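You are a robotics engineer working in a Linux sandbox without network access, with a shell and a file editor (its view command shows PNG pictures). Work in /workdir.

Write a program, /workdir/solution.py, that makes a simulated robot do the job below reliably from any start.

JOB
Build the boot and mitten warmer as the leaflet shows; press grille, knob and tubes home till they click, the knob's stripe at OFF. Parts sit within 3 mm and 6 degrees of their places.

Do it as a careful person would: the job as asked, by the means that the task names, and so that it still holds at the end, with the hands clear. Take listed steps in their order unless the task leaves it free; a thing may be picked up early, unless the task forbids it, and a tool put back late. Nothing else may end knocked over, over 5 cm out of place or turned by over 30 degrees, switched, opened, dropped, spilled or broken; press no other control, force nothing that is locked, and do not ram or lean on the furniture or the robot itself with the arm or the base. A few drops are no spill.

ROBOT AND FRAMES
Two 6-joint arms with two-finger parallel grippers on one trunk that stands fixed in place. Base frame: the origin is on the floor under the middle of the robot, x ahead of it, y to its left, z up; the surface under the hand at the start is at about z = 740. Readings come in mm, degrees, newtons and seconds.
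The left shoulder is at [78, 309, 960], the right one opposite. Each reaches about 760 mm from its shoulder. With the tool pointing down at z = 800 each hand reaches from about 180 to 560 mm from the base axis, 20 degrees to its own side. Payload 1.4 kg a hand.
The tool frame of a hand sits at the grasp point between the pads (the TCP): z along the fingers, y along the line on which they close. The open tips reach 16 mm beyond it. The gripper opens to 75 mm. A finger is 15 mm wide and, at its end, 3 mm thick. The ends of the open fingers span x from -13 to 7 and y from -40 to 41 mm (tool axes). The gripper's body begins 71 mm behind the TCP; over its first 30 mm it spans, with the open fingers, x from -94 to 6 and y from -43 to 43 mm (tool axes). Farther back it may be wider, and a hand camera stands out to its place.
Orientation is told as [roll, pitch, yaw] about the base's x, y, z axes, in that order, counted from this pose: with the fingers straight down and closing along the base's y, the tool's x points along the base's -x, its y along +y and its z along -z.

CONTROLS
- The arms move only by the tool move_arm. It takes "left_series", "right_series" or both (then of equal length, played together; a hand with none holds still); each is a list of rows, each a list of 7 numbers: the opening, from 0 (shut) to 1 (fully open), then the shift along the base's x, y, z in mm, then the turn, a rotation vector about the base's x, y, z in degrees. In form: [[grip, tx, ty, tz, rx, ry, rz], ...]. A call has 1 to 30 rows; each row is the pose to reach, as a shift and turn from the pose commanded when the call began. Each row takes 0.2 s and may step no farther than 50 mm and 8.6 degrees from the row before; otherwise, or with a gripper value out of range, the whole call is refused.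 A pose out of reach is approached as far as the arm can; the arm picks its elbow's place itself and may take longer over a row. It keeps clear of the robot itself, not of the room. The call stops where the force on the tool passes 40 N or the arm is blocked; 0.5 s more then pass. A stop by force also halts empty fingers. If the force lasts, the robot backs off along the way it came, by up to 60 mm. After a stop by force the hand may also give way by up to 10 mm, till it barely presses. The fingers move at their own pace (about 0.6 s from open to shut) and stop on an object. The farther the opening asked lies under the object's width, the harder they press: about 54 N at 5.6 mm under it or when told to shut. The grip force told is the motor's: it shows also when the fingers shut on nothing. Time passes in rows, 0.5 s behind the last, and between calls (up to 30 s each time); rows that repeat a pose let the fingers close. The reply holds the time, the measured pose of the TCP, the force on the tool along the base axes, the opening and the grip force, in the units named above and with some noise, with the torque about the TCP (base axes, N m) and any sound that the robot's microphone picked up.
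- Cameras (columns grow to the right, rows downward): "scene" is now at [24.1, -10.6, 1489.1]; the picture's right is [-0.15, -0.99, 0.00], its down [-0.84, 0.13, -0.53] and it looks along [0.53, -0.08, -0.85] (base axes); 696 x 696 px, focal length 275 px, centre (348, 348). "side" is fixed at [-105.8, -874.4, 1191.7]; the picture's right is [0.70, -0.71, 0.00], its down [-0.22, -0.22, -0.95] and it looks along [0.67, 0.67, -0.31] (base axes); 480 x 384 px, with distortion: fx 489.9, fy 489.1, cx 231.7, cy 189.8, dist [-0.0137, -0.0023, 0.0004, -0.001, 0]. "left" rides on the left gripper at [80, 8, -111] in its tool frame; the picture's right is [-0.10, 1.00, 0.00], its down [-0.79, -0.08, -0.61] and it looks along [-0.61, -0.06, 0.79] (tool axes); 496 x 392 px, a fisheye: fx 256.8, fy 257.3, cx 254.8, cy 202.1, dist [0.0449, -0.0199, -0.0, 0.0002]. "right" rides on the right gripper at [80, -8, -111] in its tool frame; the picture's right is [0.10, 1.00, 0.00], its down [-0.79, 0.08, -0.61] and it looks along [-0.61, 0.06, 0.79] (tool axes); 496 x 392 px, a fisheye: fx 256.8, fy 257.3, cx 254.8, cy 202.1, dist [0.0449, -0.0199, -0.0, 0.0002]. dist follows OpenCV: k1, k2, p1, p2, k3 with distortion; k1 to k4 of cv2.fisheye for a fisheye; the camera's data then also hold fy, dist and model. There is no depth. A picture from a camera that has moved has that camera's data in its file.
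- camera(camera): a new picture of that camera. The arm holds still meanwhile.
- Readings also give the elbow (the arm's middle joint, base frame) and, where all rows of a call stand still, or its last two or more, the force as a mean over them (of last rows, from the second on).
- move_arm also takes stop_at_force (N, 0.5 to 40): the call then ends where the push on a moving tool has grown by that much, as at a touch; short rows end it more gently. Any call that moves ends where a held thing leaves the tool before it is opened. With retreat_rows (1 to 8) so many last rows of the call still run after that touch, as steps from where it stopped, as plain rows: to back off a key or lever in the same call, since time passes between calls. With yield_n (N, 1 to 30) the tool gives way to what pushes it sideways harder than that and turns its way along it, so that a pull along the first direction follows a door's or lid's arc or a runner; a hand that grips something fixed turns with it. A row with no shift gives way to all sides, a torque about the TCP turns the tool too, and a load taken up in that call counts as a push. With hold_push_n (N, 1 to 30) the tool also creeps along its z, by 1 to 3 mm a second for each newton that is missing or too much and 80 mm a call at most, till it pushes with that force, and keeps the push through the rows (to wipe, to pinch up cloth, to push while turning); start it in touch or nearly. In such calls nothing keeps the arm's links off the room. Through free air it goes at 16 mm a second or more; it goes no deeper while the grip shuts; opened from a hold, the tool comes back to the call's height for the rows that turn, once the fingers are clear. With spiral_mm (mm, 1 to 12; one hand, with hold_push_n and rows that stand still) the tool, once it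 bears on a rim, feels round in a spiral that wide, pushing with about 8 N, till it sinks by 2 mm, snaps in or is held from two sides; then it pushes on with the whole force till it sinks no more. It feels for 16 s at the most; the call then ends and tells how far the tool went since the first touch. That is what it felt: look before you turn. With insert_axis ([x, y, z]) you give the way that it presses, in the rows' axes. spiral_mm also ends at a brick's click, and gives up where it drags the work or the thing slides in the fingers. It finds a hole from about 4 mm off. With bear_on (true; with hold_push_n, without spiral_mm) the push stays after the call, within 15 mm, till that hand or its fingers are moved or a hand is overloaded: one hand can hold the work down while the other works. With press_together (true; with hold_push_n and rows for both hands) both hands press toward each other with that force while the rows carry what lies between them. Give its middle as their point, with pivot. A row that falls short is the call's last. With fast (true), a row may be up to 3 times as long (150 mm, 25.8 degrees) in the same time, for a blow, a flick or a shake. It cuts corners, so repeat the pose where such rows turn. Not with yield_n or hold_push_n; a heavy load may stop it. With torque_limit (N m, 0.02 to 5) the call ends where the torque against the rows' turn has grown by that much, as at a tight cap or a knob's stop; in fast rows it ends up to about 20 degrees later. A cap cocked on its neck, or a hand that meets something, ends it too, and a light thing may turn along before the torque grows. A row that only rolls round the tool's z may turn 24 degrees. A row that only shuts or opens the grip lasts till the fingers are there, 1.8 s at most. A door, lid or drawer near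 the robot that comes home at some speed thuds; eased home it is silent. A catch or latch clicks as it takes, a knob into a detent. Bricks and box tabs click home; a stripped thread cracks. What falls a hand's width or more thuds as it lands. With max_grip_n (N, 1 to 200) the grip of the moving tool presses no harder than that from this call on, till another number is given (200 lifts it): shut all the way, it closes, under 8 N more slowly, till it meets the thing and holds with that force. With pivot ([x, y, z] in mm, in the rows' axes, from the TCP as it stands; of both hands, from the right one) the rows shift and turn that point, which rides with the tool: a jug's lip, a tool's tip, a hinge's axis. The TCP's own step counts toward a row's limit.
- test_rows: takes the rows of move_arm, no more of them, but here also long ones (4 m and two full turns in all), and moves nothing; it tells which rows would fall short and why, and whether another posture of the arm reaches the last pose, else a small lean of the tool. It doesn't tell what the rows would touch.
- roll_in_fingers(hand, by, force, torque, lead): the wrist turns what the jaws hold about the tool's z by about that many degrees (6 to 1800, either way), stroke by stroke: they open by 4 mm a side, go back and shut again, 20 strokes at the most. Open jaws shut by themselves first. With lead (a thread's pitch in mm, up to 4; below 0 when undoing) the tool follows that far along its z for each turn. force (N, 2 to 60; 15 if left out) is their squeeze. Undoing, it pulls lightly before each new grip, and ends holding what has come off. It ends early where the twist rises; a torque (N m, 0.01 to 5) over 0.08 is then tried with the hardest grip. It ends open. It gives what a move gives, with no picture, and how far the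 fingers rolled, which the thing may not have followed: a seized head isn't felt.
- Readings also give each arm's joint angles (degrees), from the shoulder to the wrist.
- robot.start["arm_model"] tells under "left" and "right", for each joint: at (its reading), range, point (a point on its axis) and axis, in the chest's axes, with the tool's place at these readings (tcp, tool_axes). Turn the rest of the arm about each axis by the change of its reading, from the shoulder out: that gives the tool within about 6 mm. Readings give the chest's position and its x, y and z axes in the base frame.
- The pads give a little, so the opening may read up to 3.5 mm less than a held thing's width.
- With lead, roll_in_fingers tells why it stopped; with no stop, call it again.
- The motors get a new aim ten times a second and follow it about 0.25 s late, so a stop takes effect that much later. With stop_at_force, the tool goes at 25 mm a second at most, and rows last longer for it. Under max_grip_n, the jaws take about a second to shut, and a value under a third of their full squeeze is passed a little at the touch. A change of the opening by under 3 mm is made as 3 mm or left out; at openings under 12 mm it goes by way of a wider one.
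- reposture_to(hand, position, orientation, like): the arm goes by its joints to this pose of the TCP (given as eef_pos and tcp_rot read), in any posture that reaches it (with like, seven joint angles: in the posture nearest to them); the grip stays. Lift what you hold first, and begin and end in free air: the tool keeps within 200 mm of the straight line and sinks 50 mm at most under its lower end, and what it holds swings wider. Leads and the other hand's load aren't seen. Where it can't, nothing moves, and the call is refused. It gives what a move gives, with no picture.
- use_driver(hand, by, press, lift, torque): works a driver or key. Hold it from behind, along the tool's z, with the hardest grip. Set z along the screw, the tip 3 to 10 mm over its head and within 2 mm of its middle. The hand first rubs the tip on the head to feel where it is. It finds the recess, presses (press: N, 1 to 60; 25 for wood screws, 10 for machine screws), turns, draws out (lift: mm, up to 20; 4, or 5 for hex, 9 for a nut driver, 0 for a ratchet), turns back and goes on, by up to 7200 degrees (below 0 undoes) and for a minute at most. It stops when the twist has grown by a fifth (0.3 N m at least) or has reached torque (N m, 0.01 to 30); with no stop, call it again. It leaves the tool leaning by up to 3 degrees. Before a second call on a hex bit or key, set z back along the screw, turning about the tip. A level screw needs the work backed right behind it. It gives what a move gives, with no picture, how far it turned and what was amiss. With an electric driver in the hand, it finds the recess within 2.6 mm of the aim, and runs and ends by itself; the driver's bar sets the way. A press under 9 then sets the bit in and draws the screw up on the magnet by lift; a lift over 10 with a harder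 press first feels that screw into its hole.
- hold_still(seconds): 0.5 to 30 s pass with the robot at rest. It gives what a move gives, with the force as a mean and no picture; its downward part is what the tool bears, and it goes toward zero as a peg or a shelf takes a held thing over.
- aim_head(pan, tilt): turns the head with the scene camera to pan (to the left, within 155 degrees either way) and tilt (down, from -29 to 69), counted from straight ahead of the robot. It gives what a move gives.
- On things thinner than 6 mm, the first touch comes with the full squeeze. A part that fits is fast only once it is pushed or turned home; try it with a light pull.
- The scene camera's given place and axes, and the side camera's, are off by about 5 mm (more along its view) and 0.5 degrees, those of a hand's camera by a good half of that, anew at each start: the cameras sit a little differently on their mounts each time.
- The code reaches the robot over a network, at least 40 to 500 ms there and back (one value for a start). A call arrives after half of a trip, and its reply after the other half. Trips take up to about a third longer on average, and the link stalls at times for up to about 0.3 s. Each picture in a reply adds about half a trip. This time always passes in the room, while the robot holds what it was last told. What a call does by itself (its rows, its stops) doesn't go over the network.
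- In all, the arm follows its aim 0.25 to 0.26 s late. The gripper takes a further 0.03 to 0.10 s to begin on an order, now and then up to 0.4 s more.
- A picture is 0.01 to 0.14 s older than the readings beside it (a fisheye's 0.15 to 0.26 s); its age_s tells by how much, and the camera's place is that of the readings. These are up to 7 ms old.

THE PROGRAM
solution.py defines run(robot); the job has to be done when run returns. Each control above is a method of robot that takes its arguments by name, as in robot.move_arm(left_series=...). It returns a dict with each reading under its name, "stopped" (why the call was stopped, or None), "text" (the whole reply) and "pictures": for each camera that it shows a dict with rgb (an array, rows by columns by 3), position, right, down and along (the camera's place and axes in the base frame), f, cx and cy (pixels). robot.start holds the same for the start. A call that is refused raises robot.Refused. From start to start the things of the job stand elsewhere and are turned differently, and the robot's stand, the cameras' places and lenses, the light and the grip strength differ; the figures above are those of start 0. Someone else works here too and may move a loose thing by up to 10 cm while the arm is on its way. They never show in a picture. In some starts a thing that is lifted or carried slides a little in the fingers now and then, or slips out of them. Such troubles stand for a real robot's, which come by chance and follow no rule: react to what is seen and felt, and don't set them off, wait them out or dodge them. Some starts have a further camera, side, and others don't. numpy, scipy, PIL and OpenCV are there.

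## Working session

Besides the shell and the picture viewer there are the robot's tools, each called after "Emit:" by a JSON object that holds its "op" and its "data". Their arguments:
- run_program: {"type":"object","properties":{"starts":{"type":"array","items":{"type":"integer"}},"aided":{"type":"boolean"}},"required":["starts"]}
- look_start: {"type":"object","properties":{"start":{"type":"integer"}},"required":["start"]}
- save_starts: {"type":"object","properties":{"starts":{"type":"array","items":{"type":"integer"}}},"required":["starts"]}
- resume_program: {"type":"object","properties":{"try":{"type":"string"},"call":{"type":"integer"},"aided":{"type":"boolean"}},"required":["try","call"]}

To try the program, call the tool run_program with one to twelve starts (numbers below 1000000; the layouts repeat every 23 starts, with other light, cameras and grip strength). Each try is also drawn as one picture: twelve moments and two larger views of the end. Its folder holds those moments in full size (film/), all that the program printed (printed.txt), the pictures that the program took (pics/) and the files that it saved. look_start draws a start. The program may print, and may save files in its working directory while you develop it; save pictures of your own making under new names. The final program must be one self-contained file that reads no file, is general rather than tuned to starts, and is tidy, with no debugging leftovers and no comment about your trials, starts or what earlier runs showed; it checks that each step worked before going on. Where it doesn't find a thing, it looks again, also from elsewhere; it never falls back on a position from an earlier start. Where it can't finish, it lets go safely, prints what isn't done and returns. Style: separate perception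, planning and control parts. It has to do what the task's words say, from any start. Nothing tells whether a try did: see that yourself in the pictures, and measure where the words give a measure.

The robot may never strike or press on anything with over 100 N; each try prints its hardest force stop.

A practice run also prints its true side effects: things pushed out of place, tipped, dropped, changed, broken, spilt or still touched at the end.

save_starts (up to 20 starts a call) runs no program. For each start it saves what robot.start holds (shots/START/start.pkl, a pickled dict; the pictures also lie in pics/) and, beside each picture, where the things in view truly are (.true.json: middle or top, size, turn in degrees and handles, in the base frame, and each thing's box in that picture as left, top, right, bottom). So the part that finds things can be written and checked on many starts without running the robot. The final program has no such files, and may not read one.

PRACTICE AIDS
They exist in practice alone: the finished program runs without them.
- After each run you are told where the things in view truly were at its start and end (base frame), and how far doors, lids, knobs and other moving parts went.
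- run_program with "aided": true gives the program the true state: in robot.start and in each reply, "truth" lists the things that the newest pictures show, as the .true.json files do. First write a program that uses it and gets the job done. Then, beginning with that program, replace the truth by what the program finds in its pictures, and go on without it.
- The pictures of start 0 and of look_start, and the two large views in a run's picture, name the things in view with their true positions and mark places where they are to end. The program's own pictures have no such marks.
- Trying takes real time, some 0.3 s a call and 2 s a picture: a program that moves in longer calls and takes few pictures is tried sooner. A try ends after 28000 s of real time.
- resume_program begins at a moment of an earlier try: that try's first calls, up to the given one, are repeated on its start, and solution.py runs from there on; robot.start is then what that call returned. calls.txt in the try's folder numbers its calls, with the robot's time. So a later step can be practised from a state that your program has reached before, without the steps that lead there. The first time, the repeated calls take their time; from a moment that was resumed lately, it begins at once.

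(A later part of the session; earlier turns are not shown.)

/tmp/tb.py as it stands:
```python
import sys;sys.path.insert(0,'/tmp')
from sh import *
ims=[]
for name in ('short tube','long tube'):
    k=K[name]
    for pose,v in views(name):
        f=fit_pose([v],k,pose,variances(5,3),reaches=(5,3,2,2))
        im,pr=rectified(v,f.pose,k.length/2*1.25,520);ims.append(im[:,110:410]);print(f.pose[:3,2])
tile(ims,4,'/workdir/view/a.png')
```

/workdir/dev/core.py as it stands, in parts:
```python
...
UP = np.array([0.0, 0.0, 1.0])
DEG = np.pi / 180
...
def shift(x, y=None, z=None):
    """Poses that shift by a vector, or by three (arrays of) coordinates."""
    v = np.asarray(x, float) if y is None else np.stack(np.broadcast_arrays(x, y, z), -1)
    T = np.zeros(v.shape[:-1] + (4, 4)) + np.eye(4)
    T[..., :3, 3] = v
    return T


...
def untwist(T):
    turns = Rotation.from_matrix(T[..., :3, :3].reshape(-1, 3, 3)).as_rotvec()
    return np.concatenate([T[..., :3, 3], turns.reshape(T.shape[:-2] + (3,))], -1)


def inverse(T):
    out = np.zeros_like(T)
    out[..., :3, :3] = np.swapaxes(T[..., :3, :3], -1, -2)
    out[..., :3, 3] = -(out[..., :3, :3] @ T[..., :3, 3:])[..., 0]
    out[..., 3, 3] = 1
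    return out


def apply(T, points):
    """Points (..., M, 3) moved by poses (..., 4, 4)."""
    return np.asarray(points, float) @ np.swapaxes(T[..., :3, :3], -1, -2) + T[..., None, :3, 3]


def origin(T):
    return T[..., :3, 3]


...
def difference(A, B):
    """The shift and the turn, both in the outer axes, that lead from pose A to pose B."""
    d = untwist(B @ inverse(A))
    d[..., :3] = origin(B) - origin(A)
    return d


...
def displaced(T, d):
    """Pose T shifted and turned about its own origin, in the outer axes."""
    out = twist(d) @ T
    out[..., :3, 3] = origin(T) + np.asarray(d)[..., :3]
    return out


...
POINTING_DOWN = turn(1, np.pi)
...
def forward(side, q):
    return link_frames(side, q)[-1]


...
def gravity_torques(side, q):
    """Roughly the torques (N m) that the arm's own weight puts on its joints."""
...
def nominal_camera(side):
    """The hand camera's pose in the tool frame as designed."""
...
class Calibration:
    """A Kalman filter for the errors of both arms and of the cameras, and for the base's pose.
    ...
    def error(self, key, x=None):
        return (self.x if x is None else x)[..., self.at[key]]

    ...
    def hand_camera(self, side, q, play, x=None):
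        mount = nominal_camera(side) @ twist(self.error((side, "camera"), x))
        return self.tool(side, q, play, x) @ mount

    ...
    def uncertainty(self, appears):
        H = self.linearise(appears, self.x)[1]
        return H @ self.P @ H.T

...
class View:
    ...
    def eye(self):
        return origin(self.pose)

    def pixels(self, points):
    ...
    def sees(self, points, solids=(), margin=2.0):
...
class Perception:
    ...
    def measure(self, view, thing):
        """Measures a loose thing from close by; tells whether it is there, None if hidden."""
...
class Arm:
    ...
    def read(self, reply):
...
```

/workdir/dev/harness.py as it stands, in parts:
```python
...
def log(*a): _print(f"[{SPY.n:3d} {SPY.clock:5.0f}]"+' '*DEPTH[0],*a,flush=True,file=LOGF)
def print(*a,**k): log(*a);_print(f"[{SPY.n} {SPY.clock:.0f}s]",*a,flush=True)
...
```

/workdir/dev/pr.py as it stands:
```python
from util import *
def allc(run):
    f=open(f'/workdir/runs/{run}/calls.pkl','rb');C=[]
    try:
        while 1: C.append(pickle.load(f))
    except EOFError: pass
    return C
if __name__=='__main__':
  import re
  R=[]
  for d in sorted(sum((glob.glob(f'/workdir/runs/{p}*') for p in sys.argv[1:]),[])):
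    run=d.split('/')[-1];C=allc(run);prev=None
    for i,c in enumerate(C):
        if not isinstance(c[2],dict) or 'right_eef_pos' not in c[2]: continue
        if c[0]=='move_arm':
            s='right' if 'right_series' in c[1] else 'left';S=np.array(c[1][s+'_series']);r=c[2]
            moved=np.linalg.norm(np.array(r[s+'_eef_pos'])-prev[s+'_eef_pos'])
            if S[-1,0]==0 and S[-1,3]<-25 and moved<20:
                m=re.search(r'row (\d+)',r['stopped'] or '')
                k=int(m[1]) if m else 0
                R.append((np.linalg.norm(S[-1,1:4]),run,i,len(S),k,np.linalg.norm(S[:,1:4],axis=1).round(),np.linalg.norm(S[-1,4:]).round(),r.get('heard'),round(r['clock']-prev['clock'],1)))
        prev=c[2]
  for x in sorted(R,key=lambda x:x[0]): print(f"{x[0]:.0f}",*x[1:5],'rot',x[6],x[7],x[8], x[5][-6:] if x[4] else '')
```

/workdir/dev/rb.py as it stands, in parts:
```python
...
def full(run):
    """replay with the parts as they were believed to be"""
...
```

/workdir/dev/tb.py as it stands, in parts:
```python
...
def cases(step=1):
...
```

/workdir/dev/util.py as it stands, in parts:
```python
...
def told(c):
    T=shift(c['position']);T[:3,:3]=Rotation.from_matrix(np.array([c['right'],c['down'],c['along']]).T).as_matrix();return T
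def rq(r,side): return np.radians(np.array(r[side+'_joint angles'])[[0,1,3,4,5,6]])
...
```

View /workdir/view/a.png

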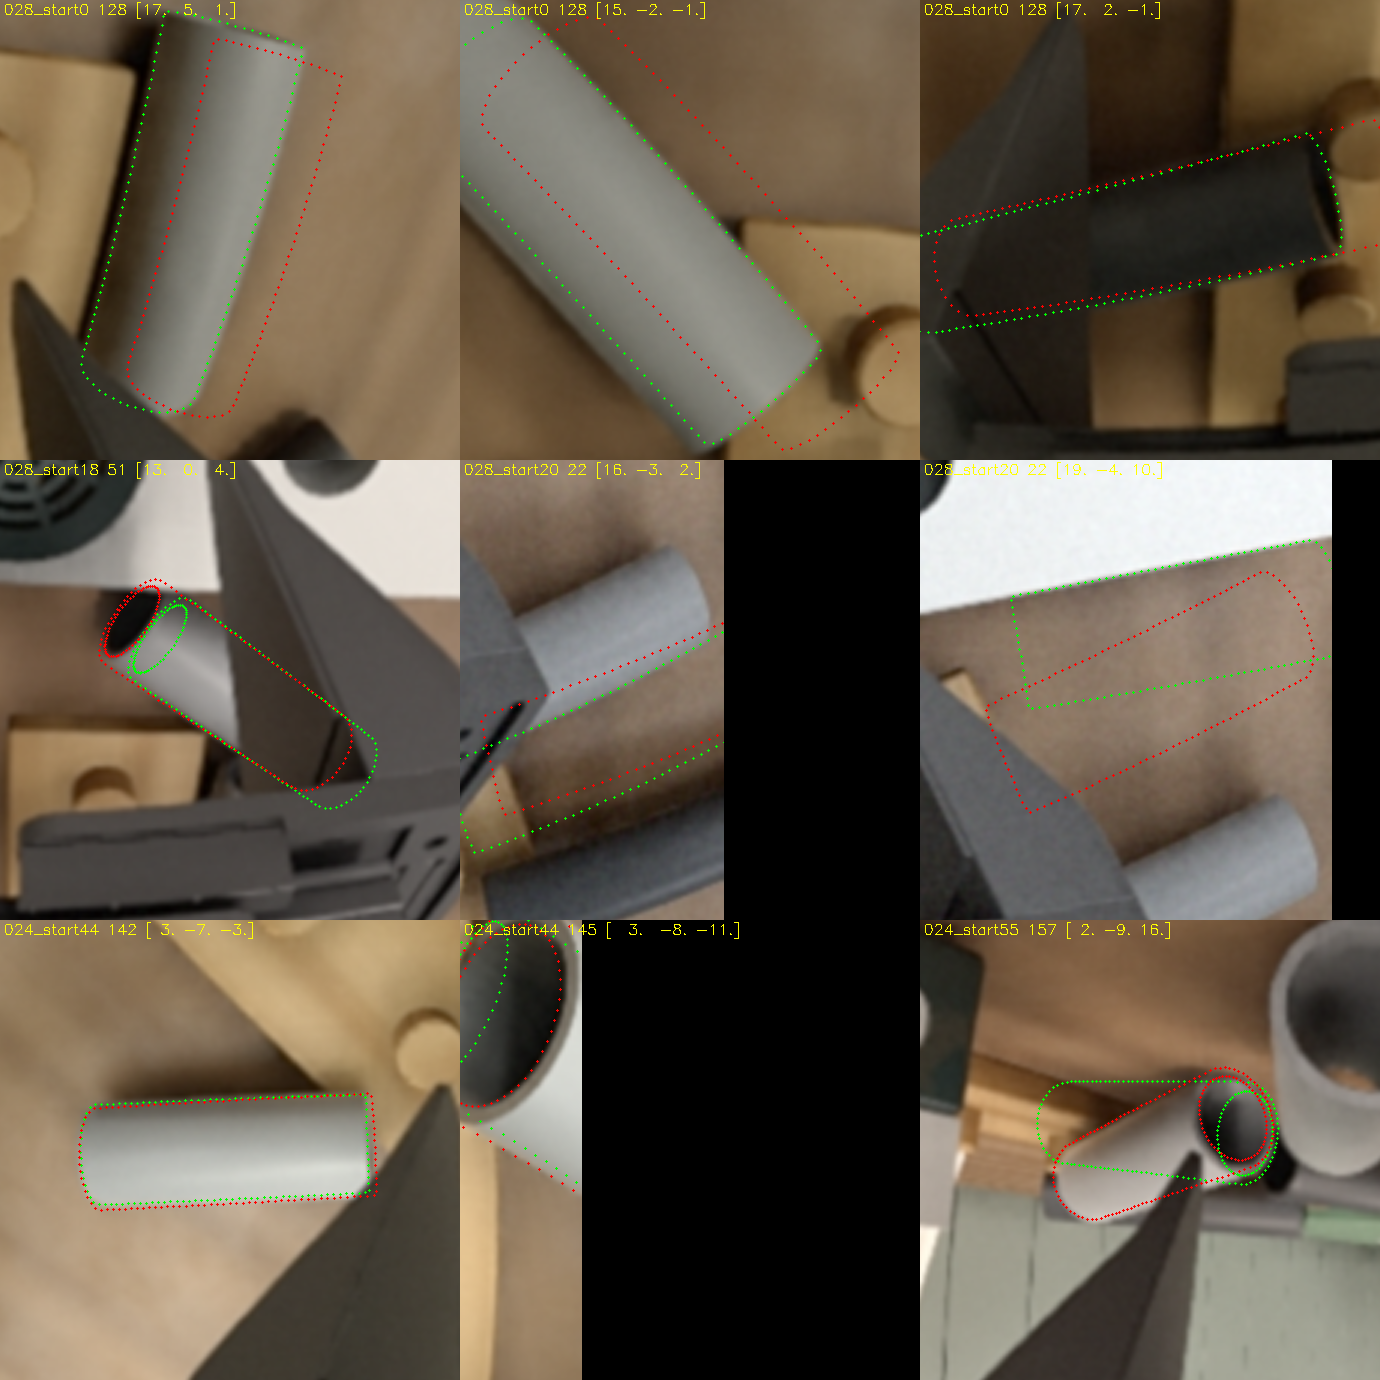

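```bash
cd /workdir; awk -v a=100 -v b=160 '{n=substr($0,2,3)+0; if(n>=a&&n<=b)print}' runs/028_start0/log.txt | cut -c1-200; grep -n "look\|calibrate" runs/028_start0/log.txt | head -40 | cut -c1-120; cd dev; cat > t1.py <<'E'
from pr import *
C=allc('028_start0')
for n in range(120,134):
    r=C[n][2]
    if 'left_joint angles' in r: print(n,r['left_joint angles'],r['left_eef_pos'],len(C[n][1].get('left_series',[])))
    else: print(n,r['pictures']['left'].get('age_s'),r['pictures']['left']['position'])
E
python t1.py
```

```text
[100   192]   steer: aim [-2.5  2. ] F 3.9 h -20.0 circ 0 -> [ -3.6   2.4 -23.8] w 24.6 
[100   192]   seek: True 
[103   196]   let_go:  
[104   196]   look: right base True sup 0.98 vis 0.57 moved 2.2mm 0.3d surprise 3.3 
[104   196]   measure_seated: cartridge True sup 1.00 vis 0.45 moved 0.9mm 0.1d lean 0.0 ERR [-0.  1.  0.] tilt est 0 true 0 
[104   196] supply ======== cartridge (real 318s, 31 pics)
[104   196]  next_move: cartridge right cost 3.2 sure True from [ 407. -187.  760.] lean 5 roll -0 to (-20.0, -34.0) lean 5 hold 17 open 37 
[106   202]  look: right base True sup 0.97 vis 0.62 moved 0.8mm 0.2d surprise 1.3 
[106   202]  measure: cartridge True sup 0.96 vis 1.00 moved 2.5mm 0.8d [ 406.4 -187.5  757.2] lean 1 ERR [ 0.9  0.5 -2.8] tilt est 1 true 0 
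[106   202]  measure: mitten nozzle True sup 0.90 vis 1.00 moved 0.5mm 0.2d [ 349.4 -165.9  778.6] lean 0 ERR [-0.2  0.9 -0.4] tilt est 0 true 0 
[106   202]  measure: mitten nozzle True sup 0.97 vis 1.00 moved 1.4mm 0.2d [ 362.9 -305.7  778.6] lean 0 ERR [-0.2  0.1 -0.4] tilt est 0 true 0 
[106   202]  next_move: cartridge right cost 3.2 sure True from [ 406. -187.  757.] lean 6 roll -0 to (-20.0, -34.0) lean 5 hold 17 open 37 
[109   206]  look: right base True sup 0.89 vis 0.33 moved 1.4mm 0.1d surprise 1.7 
[109   206]  measure: cartridge True sup 0.92 vis 1.00 moved 2.1mm 0.7d [ 408.1 -186.7  756.3] lean 1 ERR [ 2.5  1.3 -3.7] tilt est 1 true 0 
[111   211]  grip: width 24.6 at [ 1.8  0.  25.8] ax -5.2 -0.0 
[113   212]  look: right base True sup 0.92 vis 0.38 moved 1.0mm 0.2d surprise 2.9 
[113   212]  measure_held: sup 0.80 vis 0.63 moved 0.6mm 1.4d at [ 1.2 -0.  25.5] ax -3.9 0.4 ERR [ 2.5  1.3 -3.8] tilt est 2 true 1 
[113   212]  fit 
[116   218]   look: right base True sup 1.00 vis 0.48 moved 1.9mm 0.1d surprise 1.9 
[116   218]   measure_held: sup 0.82 vis 0.52 moved 0.4mm 0.6d at [ 1.7  0.  25.4] ax -4.6 0.2 ERR [ 1.  -1.7 -3.3] tilt est 1 true 2 
[118   223]   steer: aim [0. 0.] F 3.0 h -1.0 circ 0 -> [ -0.6  -3.6 -10.4] w 24.6 
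[119   226]   steer: aim [-0.6 -3.6] F 3.9 h -20.0 circ 0 -> [ -1.2  -2.4 -24. ] w 24.6 
[119   226]   seek: True 
[122   231]   let_go:  
[123   231]   look: right base True sup 0.97 vis 0.52 moved 1.6mm 0.2d surprise 2.4 
[123   231]   measure_seated: cartridge True sup 1.00 vis 0.43 moved 1.1mm 0.2d lean 0.0 ERR [1. 1. 0.] tilt est 0 true 0 
[123   231] supply ======== short tube (real 373s, 36 pics)
[123   231]  next_move: short tube left cost 8.4 sure True from [622. 154. 758.] lean 49 roll -15 to (-37.0, 38.0) lean 42 hold 24 open 44 
[123   231]  route: right 104 min gap 15 
[126   239]  look: left base False  
[126   239]  measure: short tube True sup 0.92 vis 0.99 moved 9.9mm 13.2d [615.9 148.7 762.7] lean 78 ERR [-2.  -5.2  0.7] tilt est 78 true 81 
[126   239]  measure: short tube True sup 0.97 vis 1.00 moved 7.3mm 1.2d [500.7 179.8 753. ] lean 90 ERR [-0.1 -5.1 -3. ] tilt est 90 true 90 
[126   239]  measure: long tube True sup 0.61 vis 0.59 moved 9.9mm 13.5d [634.3 282.4 754.8] lean 103 ERR [ 8.4 -2.4 -8.2] tilt est 77 true 83 
[126   239]  measure: board True sup 0.94 vis 0.41 moved 8.1mm 0.1d [553.7 273.6 752. ] lean 0  
[126   239]  find_foot 
[126   239]   weigh_ends: 5.4 
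[128   242]   look: left base False  
[128   242]   find: short tube [633.9 154.7 757.8] lean 90 ERR [16.   0.8 -4.2] tilt est 90 true 81 
[128   242]   measure: short tube True sup 0.93 vis 1.00 moved 16.4mm 6.3d [636.2 148.2 772.7] lean 84 ERR [18.4 -5.6 10.7] tilt est 84 true 81 
[128   242]   measure: long tube True sup 0.59 vis 0.65 moved 15.0mm 5.2d [640.4 295.6 758.3] lean 98 ERR [14.5 10.8 -4.7] tilt est 82 true 83 
[128   242]   measure: board True sup 0.92 vis 0.43 moved 17.7mm 0.2d [571.1 276.8 752. ] lean 0  
[128   242]   weigh_ends: 19.5 
[128   242]  find_foot: odds 19.5 axis [-0.7  0.7  0.1] 
[128   242]  next_move: short tube left cost 3.7 sure True from [636. 148. 773.] lean 48 roll -0 to (-37.0, 38.0) lean 36 hold 12 open 44 
[131   249]  look: left base False  
[131   249]  measure: short tube True sup 0.98 vis 0.72 moved 21.9mm 3.1d [617.9 154.6 762.4] lean 81 ERR [0.1 0.8 0.4] tilt est 81 true 81 
[131   249] Setback: the short tube lies otherwise than planned.
[131   249] clear_hands 
[131   249] supply ======== short tube (real 397s, 39 pics)
[131   249]  next_move: short tube left cost 5.9 sure True from [618. 155. 762.] lean 46 roll -15 to (-37.0, 38.0) lean 36 hold 24 open 44 
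[133   253]  look: left base True sup 1.00 vis 0.25 moved 2.0mm 0.5d surprise 2.5 
[133   253]  measure: short tube True sup 0.84 vis 0.92 moved 2.4mm 1.2d [618.3 152.2 762.5] lean 80 ERR [-0.  -0.5  0.5] tilt est 80 true 81 
[133   253]  measure: short tube True sup 0.96 vis 0.58 moved 9.9mm 8.0d [495.9 178.  744.5] lean 97 ERR [ -5.5  -6.1 -11.5] tilt est 83 true 90 
[133   253]  measure: long tube True sup 0.85 vis 0.51 moved 10.7mm 0.4d [636.8 285.8 760.5] lean 97 ERR [10.1  2.2 -2.5] tilt est 83 true 83 
[133   253]  measure: board True sup 0.95 vis 0.53 moved 15.0mm 0.1d [556.1 277.9 752. ] lean 0  
[133   253]  next_move: short tube left cost 5.0 sure True from [618. 152. 762.] lean 40 roll -15 to (-37.0, 38.0) lean 42 hold 35 open 44 
[136   259]  look: left base False  
[136   259]  measure: short tube True sup 0.94 vis 0.92 moved 3.3mm 1.1d [617.5 155.2 761.4] lean 81 ERR [-0.8  2.5 -0.6] tilt est 81 true 81 
[138   264]  grip: width 30.4 at [-23.9   0.   34.6] ax 42.1 -0.0 
[140   266]  look: left base False  
[140   266]  measure_held: sup 0.76 vis 0.69 moved 3.2mm 1.3d at [-26.1  -0.8  36.9] ax 42.6 1.2 ERR [ 1.1  1.8 -1. ] tilt est 81 true 81 
[140   266]  fit 
[143   273]   look: left base True sup 0.99 vis 0.54 moved 3.3mm 0.4d surprise 4.3 
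[143   273]   measure_held: sup 0.89 vis 0.40 moved 2.0mm 1.3d at [-25.   -0.6  36.1] ax 42.6 1.2 ERR [ 0.2 -0.8  5.4] tilt est 1 true 0 
[145   278]   steer: aim [ 0. -0.] F 3.0 h -1.0 circ 0 -> [-1.9 -2.7 -8.9] w 30.4 
[146   281]   steer: aim [-1.9 -2.7] F 3.9 h -20.0 circ 0 -> [ -1.6  -4.8 -14.7] w 30.4 
[146   281]   seek: True 
[147   285]   TEXT move_arm None snap
[147   285]   steer: aim [-1.6 -4.8] F 21.0 h -14.7 circ 0 -> [ -1.   -3.4 -13.7] w 30.4 
[147   285]   press_home: press: True 
[149   287]   let_go:  
[150   287]   look: left base True sup 0.94 vis 0.48 moved 3.1mm 0.3d surprise 5.0 
[150   287]   measure_seated: short tube True sup 0.50 vis 0.63 moved 1.2mm 0.7d lean 0.7 ERR [-1.1 -0.6 -0. ] tilt est 1 true 0 
[150   287] supply ======== short tube (real 465s, 44 pics)
[150   287]  next_move: short tube left cost 25.3 sure False from [496. 178. 744.] lean 2 roll 2 to [400.   0. 756.] lean 12 hold -25 open 67 cpu 4s
[152   298]  look: left base True sup 0.87 vis 0.25 moved 3.3mm 1.2d surprise 5.7 
[152   298]  measure: short tube True sup 0.88 vis 1.00 moved 14.4mm 4.4d [505.  189.1 743.3] lean 94 ERR [  1.7   5.5 -12.7] tilt est 86 true 90 
[152   298]  measure: long tube True sup 0.88 vis 0.55 moved 3.1mm 0.4d [458.3 303.6 755.9] lean 89 ERR [-0.  -1.  -0.1] tilt est 89 true 90 
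[152   298]  measure: long tube True sup 0.85 vis 0.48 moved 6.7mm 1.1d [633.  286.6 755.1] lean 96 ERR [ 4.7  3.1 -7.9] tilt est 84 true 83 
[152   298]  measure: board True sup 0.88 vis 0.62 moved 0.7mm 0.4d [555.7 278.3 752. ] lean 0  
[152   298]  find_foot 
[152   298]   weigh_ends: -3.7 
[154   302]   look: left base True sup 0.99 vis 0.32 moved 2.8mm 0.4d surprise 4.0 
[154   302]   measure: short tube True sup 0.96 vis 1.00 moved 12.6mm 2.2d [504.7 182.8 754.2] lean 88 ERR [ 1.5 -0.3 -1.8] tilt est 88 true 90 
[154   302]   measure: long tube False sup 0.17 vis 0.33 moved 1.6mm 0.3d [458.3 303.6 755.9] lean 89 ERR [-0.1 -0.6 -0.1] tilt est 89 true 90 
[154   302]   measure: long tube None sup 0.17 vis 0.33 moved 1.6mm 0.3d [633.  286.6 755.1] lean 96 ERR [ 4.6  3.6 -7.9] tilt est 84 true 83 
[154   302]   measure: board True sup 0.79 vis 0.63 moved 2.2mm 0.1d [557.3 277.  752. ] lean 0  
[154   302]   weigh_ends: 8.1 
[154   302]  find_foot: odds 11.8 axis [-0. -1.  0.] 
[154   302]  next_move: short tube left cost 18.6 sure False from [505. 183. 754.] lean 15 roll 15 to [400. 140. 756.] lean 0 hold -0 open 40 cpu 5s
[157   315]  look: left base False  
[157   315]  measure: short tube True sup 0.82 vis 1.00 moved 2.2mm 1.9d [504.7 184.8 755.2] lean 90 ERR [ 1.4  1.7 -0.8] tilt est 90 true 90 
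[159   319]  grip: width 30.4 at [-0.2 -0.  13.9] ax -90.0 -0.0 
2:[  3     5]  look: scene base True sup 1.00 vis 1.00 moved 8.5mm 0.3d surprise 1.6 
6:[  3     5]  calibrate left
7:[  5    14]   look: left base True sup 1.00 vis 0.97 moved 2.4mm 4.0d surprise 2.5 
8:[  7    17]   look: left base True sup 1.00 vis 0.98 moved 5.7mm 1.0d surprise 2.0 
9:[  9    20]   look: left base True sup 1.00 vis 0.88 moved 5.7mm 1.3d surprise 3.0 
10:[ 11    23]   look: left base True sup 0.99 vis 0.89 moved 7.1mm 0.9d surprise 3.9 
11:[ 13    28]   look: left base True sup 0.99 vis 0.86 moved 1.9mm 0.6d surprise 2.7 
12:[ 15    30]  look: left base True sup 1.00 vis 0.50 moved 4.4mm 0.7d surprise 4.8 
17:[ 18    33]  look: left base False  
20:[ 24    43]  look: left base False  
23:[ 28    53]   look: left base True sup 1.00 vis 0.54 moved 3.7mm 0.5d surprise 3.9 
29:[ 35    65]   look: left base True sup 1.00 vis 0.58 moved 1.3mm 0.3d surprise 3.2 
33:[ 37    67]  look: left base True sup 1.00 vis 0.49 moved 6.4mm 1.0d surprise 5.6 
37:[ 40    71]  look: left base True sup 1.00 vis 0.37 moved 5.2mm 0.5d surprise 4.6 
40:[ 44    78]  look: left base True sup 1.00 vis 0.36 moved 3.0mm 0.4d surprise 4.6 
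43:[ 47    83]   look: left base True sup 1.00 vis 0.45 moved 1.8mm 0.4d surprise 2.6 
52:[ 54    96]   look: left base True sup 1.00 vis 0.45 moved 0.7mm 0.2d surprise 1.6 
56:[ 54    96]  calibrate right
58:[ 57   104]   look: right base True sup 1.00 vis 0.89 moved 1.6mm 2.7d surprise 1.0 
59:[ 59   108]   look: right base True sup 0.97 vis 0.91 moved 2.5mm 0.8d surprise 1.1 
60:[ 61   114]   look: right base True sup 1.00 vis 0.85 moved 1.8mm 0.2d surprise 1.6 
61:[ 63   119]   look: right base True sup 0.98 vis 0.84 moved 0.6mm 1.1d surprise 4.9 
62:[ 65   124]   look: right base True sup 1.00 vis 0.78 moved 1.4mm 0.6d surprise 2.5 
63:[ 67   126]  look: right base True sup 0.97 vis 0.71 moved 3.2mm 0.7d surprise 4.6 
68:[ 70   130]  look: right base True sup 0.88 vis 0.34 moved 1.4mm 0.6d surprise 3.3 
71:[ 74   137]  look: right base True sup 0.92 vis 0.37 moved 2.2mm 0.3d surprise 5.3 
74:[ 77   145]   look: right base True sup 1.00 vis 0.52 moved 1.2mm 0.2d surprise 1.4 
83:[ 84   161]   look: right base True sup 1.00 vis 0.53 moved 1.9mm 0.3d surprise 2.7 
87:[ 86   164]  look: right base False  
91:[ 89   168]  look: right base False  
94:[ 93   174]  look: right base False  
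97:[ 97   184]   look: right base True sup 0.97 vis 0.61 moved 0.3mm 0.2d surprise 0.8 
103:[104   196]   look: right base True sup 0.98 vis 0.57 moved 2.2mm 0.3d surprise 3.3 
107:[106   202]  look: right base True sup 0.97 vis 0.62 moved 0.8mm 0.2d surprise 1.3 
112:[109   206]  look: right base True sup 0.89 vis 0.33 moved 1.4mm 0.1d surprise 1.7 
115:[113   212]  look: right base True sup 0.92 vis 0.38 moved 1.0mm 0.2d surprise 2.9 
118:[116   218]   look: right base True sup 1.00 vis 0.48 moved 1.9mm 0.1d surprise 1.9 
124:[123   231]   look: right base True sup 0.97 vis 0.52 moved 1.6mm 0.2d surprise 2.4 
129:[126   239]  look: left base False  
136:[128   242]   look: left base False  
120 [-54.9, 0.5, 0.0, 91.7, 77.5, 89.9, 0.2] [214.9, 519.9, 1030.0] 0
121 [-54.9, 0.5, 0.0, 91.7, 77.5, 89.9, 0.2] [214.9, 519.9, 1030.0] 0
122 [-54.9, 0.5, 0.0, 91.7, 77.5, 89.9, 0.2] [214.9, 519.9, 1030.0] 0Traceback (most recent call last):
  File "/workdir/dev/t1.py", line 6, in <module>
    else: print(n,r['pictures']['left'].get('age_s'),r['pictures']['left']['position'])
                  ~~~~~~~~~~~~~^^^^^^^^
KeyError: 'left'
```

```bash
cd /workdir/dev; cat > t1.py <<'E'
from rb import *
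for n,b,cam,v,rep in full('028_start0'):
    if cam=='left':
        a=b.arms[cam];P=b.calibration.uncertainty(lambda x:b.calibration.hand_camera('left',a.q,a.play,x))
        print(n,(a.q/DEG).round(),gravity_torques('left',a.q).round(1),a.play.round(),v.shows_base,np.sqrt(np.diag(P))[:3].round(1),(np.sqrt(np.diag(P))[3:]/DEG).round(2),rep['pictures'][cam].get('age_s'))
    if n>160: break
c=b.calibration
for k in c.at:
    if k[0]=='left': print(k,c.error(k)/np.where(Calibration.ARM_ERRORS[k[1]]>0,Calibration.ARM_ERRORS[k[1]],1))
E
python t1.py
```

```text
5 [37. 28. 79. 44. 89. -3.] [0.  9.7 5.7 0.7 0.  0. ] [ 1.  1. -1. -1. -1. -1.] True [0.5 0.5 0.6] [0.09 0.12 0.08] 0.229
7 [ 62.  47.  61.  56. 133. 105.] [ 0.  11.6  5.5  0.4 -0.3 -0. ] [ 1.  1. -1.  1.  1.  1.] True [0.3 0.6 0.4] [0.06 0.07 0.09] 0.207
9 [15. 51. 52. 63. 47. 71.] [ 0.  11.8  5.4  0.3  0.5 -0. ] [-1.  1. -1.  1. -1. -1.] True [1.  0.6 0.5] [0.12 0.19 0.06] 0.236
11 [ 37.  13. 136. -24.  88.  30.] [ 0.   6.7  4.8  1.2  0.  -0. ] [ 1. -1.  1. -1.  1. -1.] True [0.5 0.5 0.4] [0.05 0.07 0.1 ] 0.207
13 [ 60.  46.  59.  56. 132. -77.] [ 0.  11.5  5.5  0.4 -0.4  0. ] [ 1.  1. -1.  1.  1. -1.] True [0.8 0.8 0.5] [0.12 0.15 0.07] 0.219
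15 [ 63.  49.  60.  70. 104. -73.] [ 0.  11.3  5.   0.  -0.2  0. ] [ 1.  1.  1.  1. -1.  1.] True [0.5 0.5 0.5] [0.11 0.13 0.06] 0.229
18 [ 57.  47.  79.  50.  88. -90.] [ 0.  10.9  4.8  0.1 -0.1  0. ] [-1. -1.  1. -1. -1. -1.] False [0.9 0.9 0.7] [0.17 0.18 0.15] 0.206
24 [ 57.  47.  77.  52.  87. -90.] [ 0.  10.9  4.9  0.1 -0.1  0. ] [ 1. -1. -1.  1. -1. -1.] False [0.8 0.8 0.7] [0.17 0.17 0.14] 0.231
28 [ 28.  59.  48.  69.  88. 106.] [ 0.  12.3  5.2  0.1  0.1 -0. ] [-1.  1.  1. -1. -0.  1.] True [0.3 0.3 0.3] [0.09 0.11 0.06] 0.206
35 [ 29.  60.  46.  70.  89. 107.] [ 0.  12.4  5.2  0.2  0.1 -0. ] [ 1. -1. -1.  1. -1.  0.] True [0.3 0.3 0.2] [0.07 0.09 0.05] 0.231
37 [  3.  21. 104.  56.  87.  26.] [ 0.   7.5  4.6 -0.1  0.1 -0. ] [-1. -1.  1. -1. -1. -1.] True [0.6 0.7 0.6] [0.1  0.1  0.09] 0.218
40 [  4.  27. 114.  34.  89.  21.] [ 0.   7.8  4.   0.   0.  -0. ] [ 1.  1.  1. -1.  1. -1.] True [0.6 0.6 0.6] [0.1  0.09 0.1 ] 0.211
44 [  3.  27. 114.  36.  89.  21.] [ 0.   7.8  4.  -0.   0.1 -0. ] [-1. -1. -1.  1. -1.  1.] True [0.5 0.6 0.5] [0.09 0.08 0.09] 0.212
47 [ 28.  59.  48.  68.  88. 106.] [ 0.  12.3  5.2  0.1  0.1 -0. ] [ 1.  1. -1.  1. -0. -1.] True [0.3 0.3 0.3] [0.09 0.11 0.06] 0.231
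54 [ 28.  59.  48.  69.  88. 106.] [ 0.  12.3  5.2  0.1  0.1 -0. ] [-0. -1. -1.  1. -0. -0.] True [0.3 0.3 0.2] [0.07 0.09 0.06] 0.214
126 [-3. 44. 80. 33. 58. 79.] [ 0.  11.1  5.3  0.5  0.4 -0.1] [ 1.  1. -1. -1. -1.  1.] False [0.7 0.8 0.7] [0.16 0.16 0.14] 0.212
128 [  4.  70.  36.  71.  84. 107.] [ 0.  13.   5.2  0.1  0.2 -0. ] [ 1.  1. -1.  1.  1.  1.] False [0.7 0.8 0.8] [0.17 0.15 0.14] 0.213
131 [  8.  47.  86.   0.  63. -24.] [ 0.  11.5  5.4  1.   0.2  0. ] [ 1.  1.  1. -1. -1. -1.] False [0.8 0.8 0.9] [0.17 0.17 0.14] 0.223
133 [ 16.  33.  92.  25.  88. -99.] [ 0.  10.   5.5  0.8 -0.1  0.1] [ 1. -1.  1.  1.  1. -1.] True [0.8 0.6 0.7] [0.12 0.15 0.11] 0.222
136 [  4.  53.  71.  27.  56. -25.] [ 0.  12.   5.4  0.6  0.3 -0. ] [-1.  1. -1.  1. -1.  1.] False [0.7 0.8 0.8] [0.17 0.16 0.14] 0.22
140 [  4.  51.  75.  25.  56. -24.] [ 0.  11.8  5.3  0.6  0.3 -0. ] [-1. -1. -1.  1. -1.  1.] False [0.7 0.7 0.8] [0.17 0.16 0.14] 0.224
143 [  47.   64.   42.   52.  127. -113.] [ 0.  13.1  5.6  0.6 -0.4  0. ] [ 1.  1. -1.  1.  1. -1.] True [0.6 0.5 0.2] [0.09 0.13 0.09] 0.228
150 [  47.   66.   38.   53.  127. -113.] [ 0.  13.2  5.6  0.6 -0.4  0. ] [-1. -1. -1.  1. -1. -1.] True [0.6 0.6 0.2] [0.08 0.12 0.1 ] 0.227
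152 [10. 43. 71. 64. 84. 73.] [ 0.  10.7  5.   0.   0.2 -0. ] [-1. -1.  1.  1. -1.  1.] True [0.6 0.6 0.4] [0.12 0.12 0.11] 0.228
154 [13. 61. 51. 57. 90. 16.] [ 0.  12.4  5.2  0.2  0.  -0. ] [ 1.  1. -1. -1.  1. -1.] True [0.5 0.5 0.4] [0.1  0.11 0.1 ] 0.212
157 [ 23.  36. 102.  23.  93. -65.] [ 0.   9.5  4.6  0.5 -0.1  0. ] [-0.  1.  0. -0.  1.  1.] False [0.8 0.7 0.7] [0.15 0.15 0.14] 0.231
161 [ 23.  37.  99.  27.  95. -65.] [ 0.   9.7  4.7  0.4 -0.1  0. ] [ 1. -1. -1.  1.  1.  1.] False [0.8 0.7 0.6] [0.15 0.15 0.13] 0.208
('left', 'mount') [ 2.45  0.53 -0.37 -0.31 -0.91 -0.46]
('left', 'offset') [ 0.18  0.1  -0.12  2.    0.74 -1.1 ]
('left', 'sag') [0.   0.71 0.2  2.13 1.18 0.31]
('left', 'play') [ 1.38 -1.76  0.12 -0.69 -1.78 -0.87]
('left', 'tool') [ 0.21  0.42  0.39  0.13 -0.06  0.07]
('left', 'camera') [-0.83 -0.69 -0.73  0.59  0.21  0.96]
('left', 'wander') [ 0.    0.01 -0.03  0.01 -0.01  0.  ]
```

```bash
cd /workdir/dev; cat > t1.py <<'E'
from pr import *
import re
for run in ['028_start0','028_start11','028_start18','028_start20','024_start44','024_start55','024_start58','024_start62']:
    C=allc(run);L=open(f'/workdir/runs/{run}/log.txt').read();S={int(a):float(b) for a,b in re.findall(r'\[ *(\d+) +\d+\] +look: \w+ base True.*surprise ([0-9.]+)',L)}
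    R=[];lat=[]
    for n,(name,kw,r) in enumerate(C):
        if name=='camera' and kw['camera']!='scene' and C[n-1][0]=='move_arm':
            s=kw['camera'];p=C[n-1]
            if s+'_series' not in p[1]: continue
            rows=np.array(p[1][s+'_series']);T=forward(s,rq(p[2],s))
            pose=shift(p[2][s+'_eef_pos']);pose[:3,:3]=Rotation.from_euler('xyz',p[2][s+'_tcp_rot'],True).as_matrix();T=pose@POINTING_DOWN@nominal_camera(s)
            d=np.linalg.norm(origin(T)-r['pictures'][s]['position'])
            last=rows[-1]-(rows[-2] if len(rows)>1 else 0)
            R.append((n,np.linalg.norm(last[1:4]),np.linalg.norm(last[4:]),d,S.get(n,np.nan)))
        if name=='move_arm' and n>1 and C[n-1][0]=='move_arm' and isinstance(r,dict):
            rows=list(kw.values())[0];lat.append(r['clock']-C[n-1][2]['clock']-.2*len(rows)-.5)
    R=np.array(R);fast=(R[:,1]>20)|(R[:,2]>4)
    print(run,'latency %.2f'%np.percentile(lat,10),'fast',fast.sum(),'drift',np.percentile(R[fast,3],[50,90]),'slow drift',np.percentile(R[~fast,3],[50,90]),'surprise fast %.1f slow %.1f'%(np.nanmean(R[fast,4]),np.nanmean(R[~fast,4])))
    if run=='028_start0': print(R[(R[:,0]>120)&(R[:,0]<160)]);print(np.array(C[127][1]['left_series']).round(1));print(C[128][2]['text'])
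E
python t1.py
```

```text
028_start0 latency 0.00 fast 27 drift [1.12 2.08] slow drift [1.03 2.01] surprise fast 3.1 slow 2.9
[[123.     7.62   0.14   1.04   2.4 ]
 [126.    41.61   4.74   2.1     nan]
 [128.    16.13   0.28   0.74    nan]
 [131.     1.71   0.25   1.44    nan]
 [133.     6.52   7.77   2.17   2.5 ]
 [136.     1.62   0.27   1.49    nan]
 [140.     6.72   0.03   1.97    nan]
 [143.     1.5    0.12   1.51   4.3 ]
 [150.     7.58   0.13   1.92   5.  ]
 [152.     4.14   7.95   1.9    5.7 ]
 [154.    16.28   0.44   2.07   4.  ]
 [157.     1.01   0.19   1.59    nan]]
[[  1.   15.5  -0.9  -7.8   2.6   5.3   4.1]
 [  1.   26.7  -1.5 -16.3   5.4  10.4   8.4]
 [  1.   34.3  -1.7 -24.4   8.3  14.9  12.6]
 [  1.   38.4  -1.3 -31.5  11.1  18.4  16.3]
 [  1.   40.2  -0.6 -37.7  13.7  21.3  19.6]
 [  1.   40.2   0.5 -43.1  16.3  23.7  22.6]
 [  1.   38.8   1.9 -47.9  18.7  25.7  25.4]
 [  1.   39.2   2.  -64.   18.9  25.7  25.7]]
taken
028_start11 latency 0.00 fast 44 drift [1.24 1.68] slow drift [1.24 1.7 ] surprise fast 2.9 slow 3.4
028_start18 latency 0.10 fast 26 drift [1.58 2.16] slow drift [1.69 2.1 ] surprise fast 2.4 slow 2.3
028_start20 latency 0.10 fast 35 drift [1.3  1.67] slow drift [1.26 1.68] surprise fast 2.0 slow 1.7
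024_start44 latency 0.20 fast 30 drift [1.51 1.98] slow drift [1.1  1.74] surprise fast 1.7 slow 1.8
024_start55 latency 0.30 fast 32 drift [1.18 1.8 ] slow drift [1.2  1.59] surprise fast 1.7 slow 1.7
024_start58 latency 0.20 fast 31 drift [1.35 1.88] slow drift [1.3  2.07] surprise fast 1.9 slow 1.9
024_start62 latency 0.10 fast 36 drift [1.17 2.29] slow drift [1.6  2.21] surprise fast 1.9 slow 2.0
```

```bash
cd /workdir/dev; cat > t1.py <<'E'
from pr import *
for run in ['028_start0','028_start11','024_start55']:
    C=allc(run);R={'left':[],'right':[]}
    for n,(name,kw,r) in enumerate(C):
        if name=='camera' and kw['camera']!='scene' and C[n-1][0]=='move_arm':
            s=kw['camera'];p=C[n-1]
            if s+'_series' not in p[1]: continue
            pose=shift(p[2][s+'_eef_pos']);pose[:3,:3]=Rotation.from_euler('xyz',p[2][s+'_tcp_rot'],True).as_matrix();T=pose@POINTING_DOWN@nominal_camera(s)
            d=untwist(inverse(T)@told(r['pictures'][s]));d[3:]/=DEG;R[s].append(d)
    for s in R: a=np.array(R[s]);print(run,s,np.median(a,0),a.std(0),abs(a-np.median(a,0)).max(0))
print({k:v for k,v in r.get('pictures',{}).items()}.keys(),C[128][2]['pictures']['left'].keys(),C[128][2].keys())
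for n in (127,129): print(C[n][2]['clock'],C[n][2]['left_eef_pos'],C[n][2]['left_tcp_rot'],C[n][2]['left_force'])
print(C[128][2]['pictures']['left']['position'])
E
python t1.py
```

```text
028_start0 left [-0.24  1.09 -0.46  0.03 -0.   -0.03] [0.99 1.01 0.75 0.07 0.08 0.06] [1.81 2.71 1.61 0.15 0.41 0.23]
028_start0 right [ 0.06  0.46 -0.23  0.04  0.02 -0.06] [0.34 0.47 0.43 0.08 0.08 0.07] [0.86 1.37 1.7  0.3  0.19 0.24]
028_start11 left [ 0.07  0.67 -0.47  0.01 -0.02  0.05] [0.98 0.65 0.76 0.06 0.05 0.05] [1.76 1.74 1.88 0.18 0.16 0.14]
028_start11 right [-0.07  0.29 -0.21  0.01 -0.01  0.02] [0.48 0.34 0.31 0.06 0.05 0.04] [2.27 1.01 0.77 0.18 0.15 0.13]
024_start55 left [-0.52  0.61 -0.74  0.04  0.03 -0.02] [0.73 0.7  0.6  0.08 0.08 0.06] [1.38 2.26 1.45 0.2  0.22 0.17]
024_start55 right [ 0.1   0.22 -0.28  0.05  0.03 -0.08] [0.45 0.51 0.47 0.1  0.11 0.07] [1.13 1.62 1.55 0.39 0.51 0.18]Traceback (most recent call last):
  File "/workdir/dev/t1.py", line 11, in <module>
    print({k:v for k,v in r.get('pictures',{}).items()}.keys(),C[128][2]['pictures']['left'].keys(),C[128][2].keys())
                                                               ~~~~~~~~~~~~~~~~~~~~~^^^^^^^^
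KeyError: 'left'
```

```bash
cd /workdir/dev; cat > t1.py <<'E'
from pr import *
for run in ['028_start0','028_start11','024_start55']:
    C=allc(run);R={'left':[],'right':[]}
    for n,(name,kw,r) in enumerate(C):
        if name=='camera' and kw['camera']!='scene' and C[n-1][0]=='move_arm':
            s=kw['camera'];p=C[n-1]
            if s+'_series' not in p[1]: continue
            pose=shift(p[2][s+'_eef_pos']);pose[:3,:3]=Rotation.from_euler('xyz',p[2][s+'_tcp_rot'],True).as_matrix();T=pose@POINTING_DOWN@nominal_camera(s)
            d=difference(T,told(r['pictures'][s]));d[3:]/=DEG;R[s].append((d,T[:3,:3]))
    for s in R:
        a=np.array([x[0] for x in R[s]]);A=np.concatenate([np.c_[np.eye(3),x[1]] for x in R[s]]);x=np.linalg.lstsq(A,a[:,:3].ravel(),rcond=None)[0];res=(a[:,:3].ravel()-A@x).reshape(-1,3)
        print(run,s,x,res.std(0),abs(res).max(0))
C=allc('028_start0')
print(C[128][2]['pictures']['left'].keys(),C[128][2].keys())
for n in (125,127,129): print(C[n][2]['clock'],C[n][2]['left_eef_pos'],C[n][2]['left_tcp_rot'],C[n][2]['left_force'],C[n][2]['left_torque'])
print(C[128][2]['pictures']['left']['position'])
E
python t1.py
```

```text
028_start0 left [ 1.28  0.21  1.12 -0.21  0.05 -0.04] [0.23 0.35 0.32] [0.87 1.37 1.25]
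028_start0 right [ 0.28 -0.36  0.59  0.23 -0.08  0.04] [0.23 0.3  0.31] [0.95 0.79 1.1 ]
028_start11 left [ 1.03 -0.28  0.93 -0.15  0.03 -0.01] [0.19 0.39 0.29] [0.59 1.53 1.1 ]
028_start11 right [ 0.04 -0.31  0.39  0.17 -0.04 -0.06] [0.3  0.41 0.32] [1.14 2.02 0.86]
024_start55 left [-0.67 -0.74  0.85 -0.2  -0.06 -0.01] [0.23 0.41 0.34] [0.56 1.51 0.92]
024_start55 right [-0.27  0.11  0.16  0.12  0.1  -0.12] [0.41 0.49 0.47] [1.37 1.17 1.92]
dict_keys(['position', 'right', 'down', 'along', 'f', 'cx', 'cy', 'fy', 'dist', 'model', 'age_s', 'rgb']) dict_keys(['stopped', 'text', 'taken', 'truth', 'pictures'])
238.6 [572.8, 201.4, 881.1] [-31.4, 24.3, 68.3] [-0.5, 0.5, 4.1] [0.11, 0.11, -0.03]
241.5 [603.3, 203.2, 807.6] [-1.7, 7.2, 102.9] [14.7, -0.2, -2.4] [0.04, 0.08, -0.07]
247.5 [618.8, 161.8, 829.2] [0.9, -52.4, -44.5] [-0.1, 0.2, 1.3] [0.03, 0.15, 0.05]
[607.5 137.3 927.9]
```

```bash
cd /workdir/dev; cat > t1.py <<'E'
from tb import *
from scipy.optimize import least_squares
for want in (126,128,131,152):
  P=[];U=[]
  for d,v,w,th,T in cases():
    if d['run']!='028_start0' or d['n']>want: break
    if d['n']!=want: continue
    p=Perception(None,None,w,None);r=p.measure(v,th)
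    if not r: continue
    F=th.pose
    for e in (-1,1):
        a=apply(F,[e*th.shape.length/2*UP])[0]
        if v.sees(a[None])[0]: U.append(v.pixels(a));P.append(apply(T,[e*th.shape.length/2*UP])[0])
    V=v
  P,U=np.array(P),np.array(U);p0=V.pose.copy()
  for nm,f in (('shift',lambda x:np.r_[x,0,0,0]),('turn',lambda x:np.r_[0,0,0,x*DEG])):
    def res(x): V.pose=displaced(p0,f(x));return (V.pixels(P)-U).ravel()
    s=least_squares(res,np.zeros(3));print(want,len(P),nm,s.x,np.abs(s.fun).max())
E
python t1.py
```

```text
126 5 shift [0.32 4.83 6.22] 5.1919474318086145
126 5 turn [ 1.18 -0.21 -0.97] 4.109079433646997
128 4 shift [-15.42   1.09  -3.29] 4.035171475366468
128 4 turn [-0.14  4.6   0.94] 7.4284778063593535
131 2 shift [-4.42  3.76  2.55] 1.0688427141782313
131 2 turn [-2.11  2.99  1.18] 1.1072903049756064
152 4 shift [0.59 0.44 2.06] 0.5294752020288342
152 4 turn [ 0.25 -0.23  0.03] 0.5830695013592617
```

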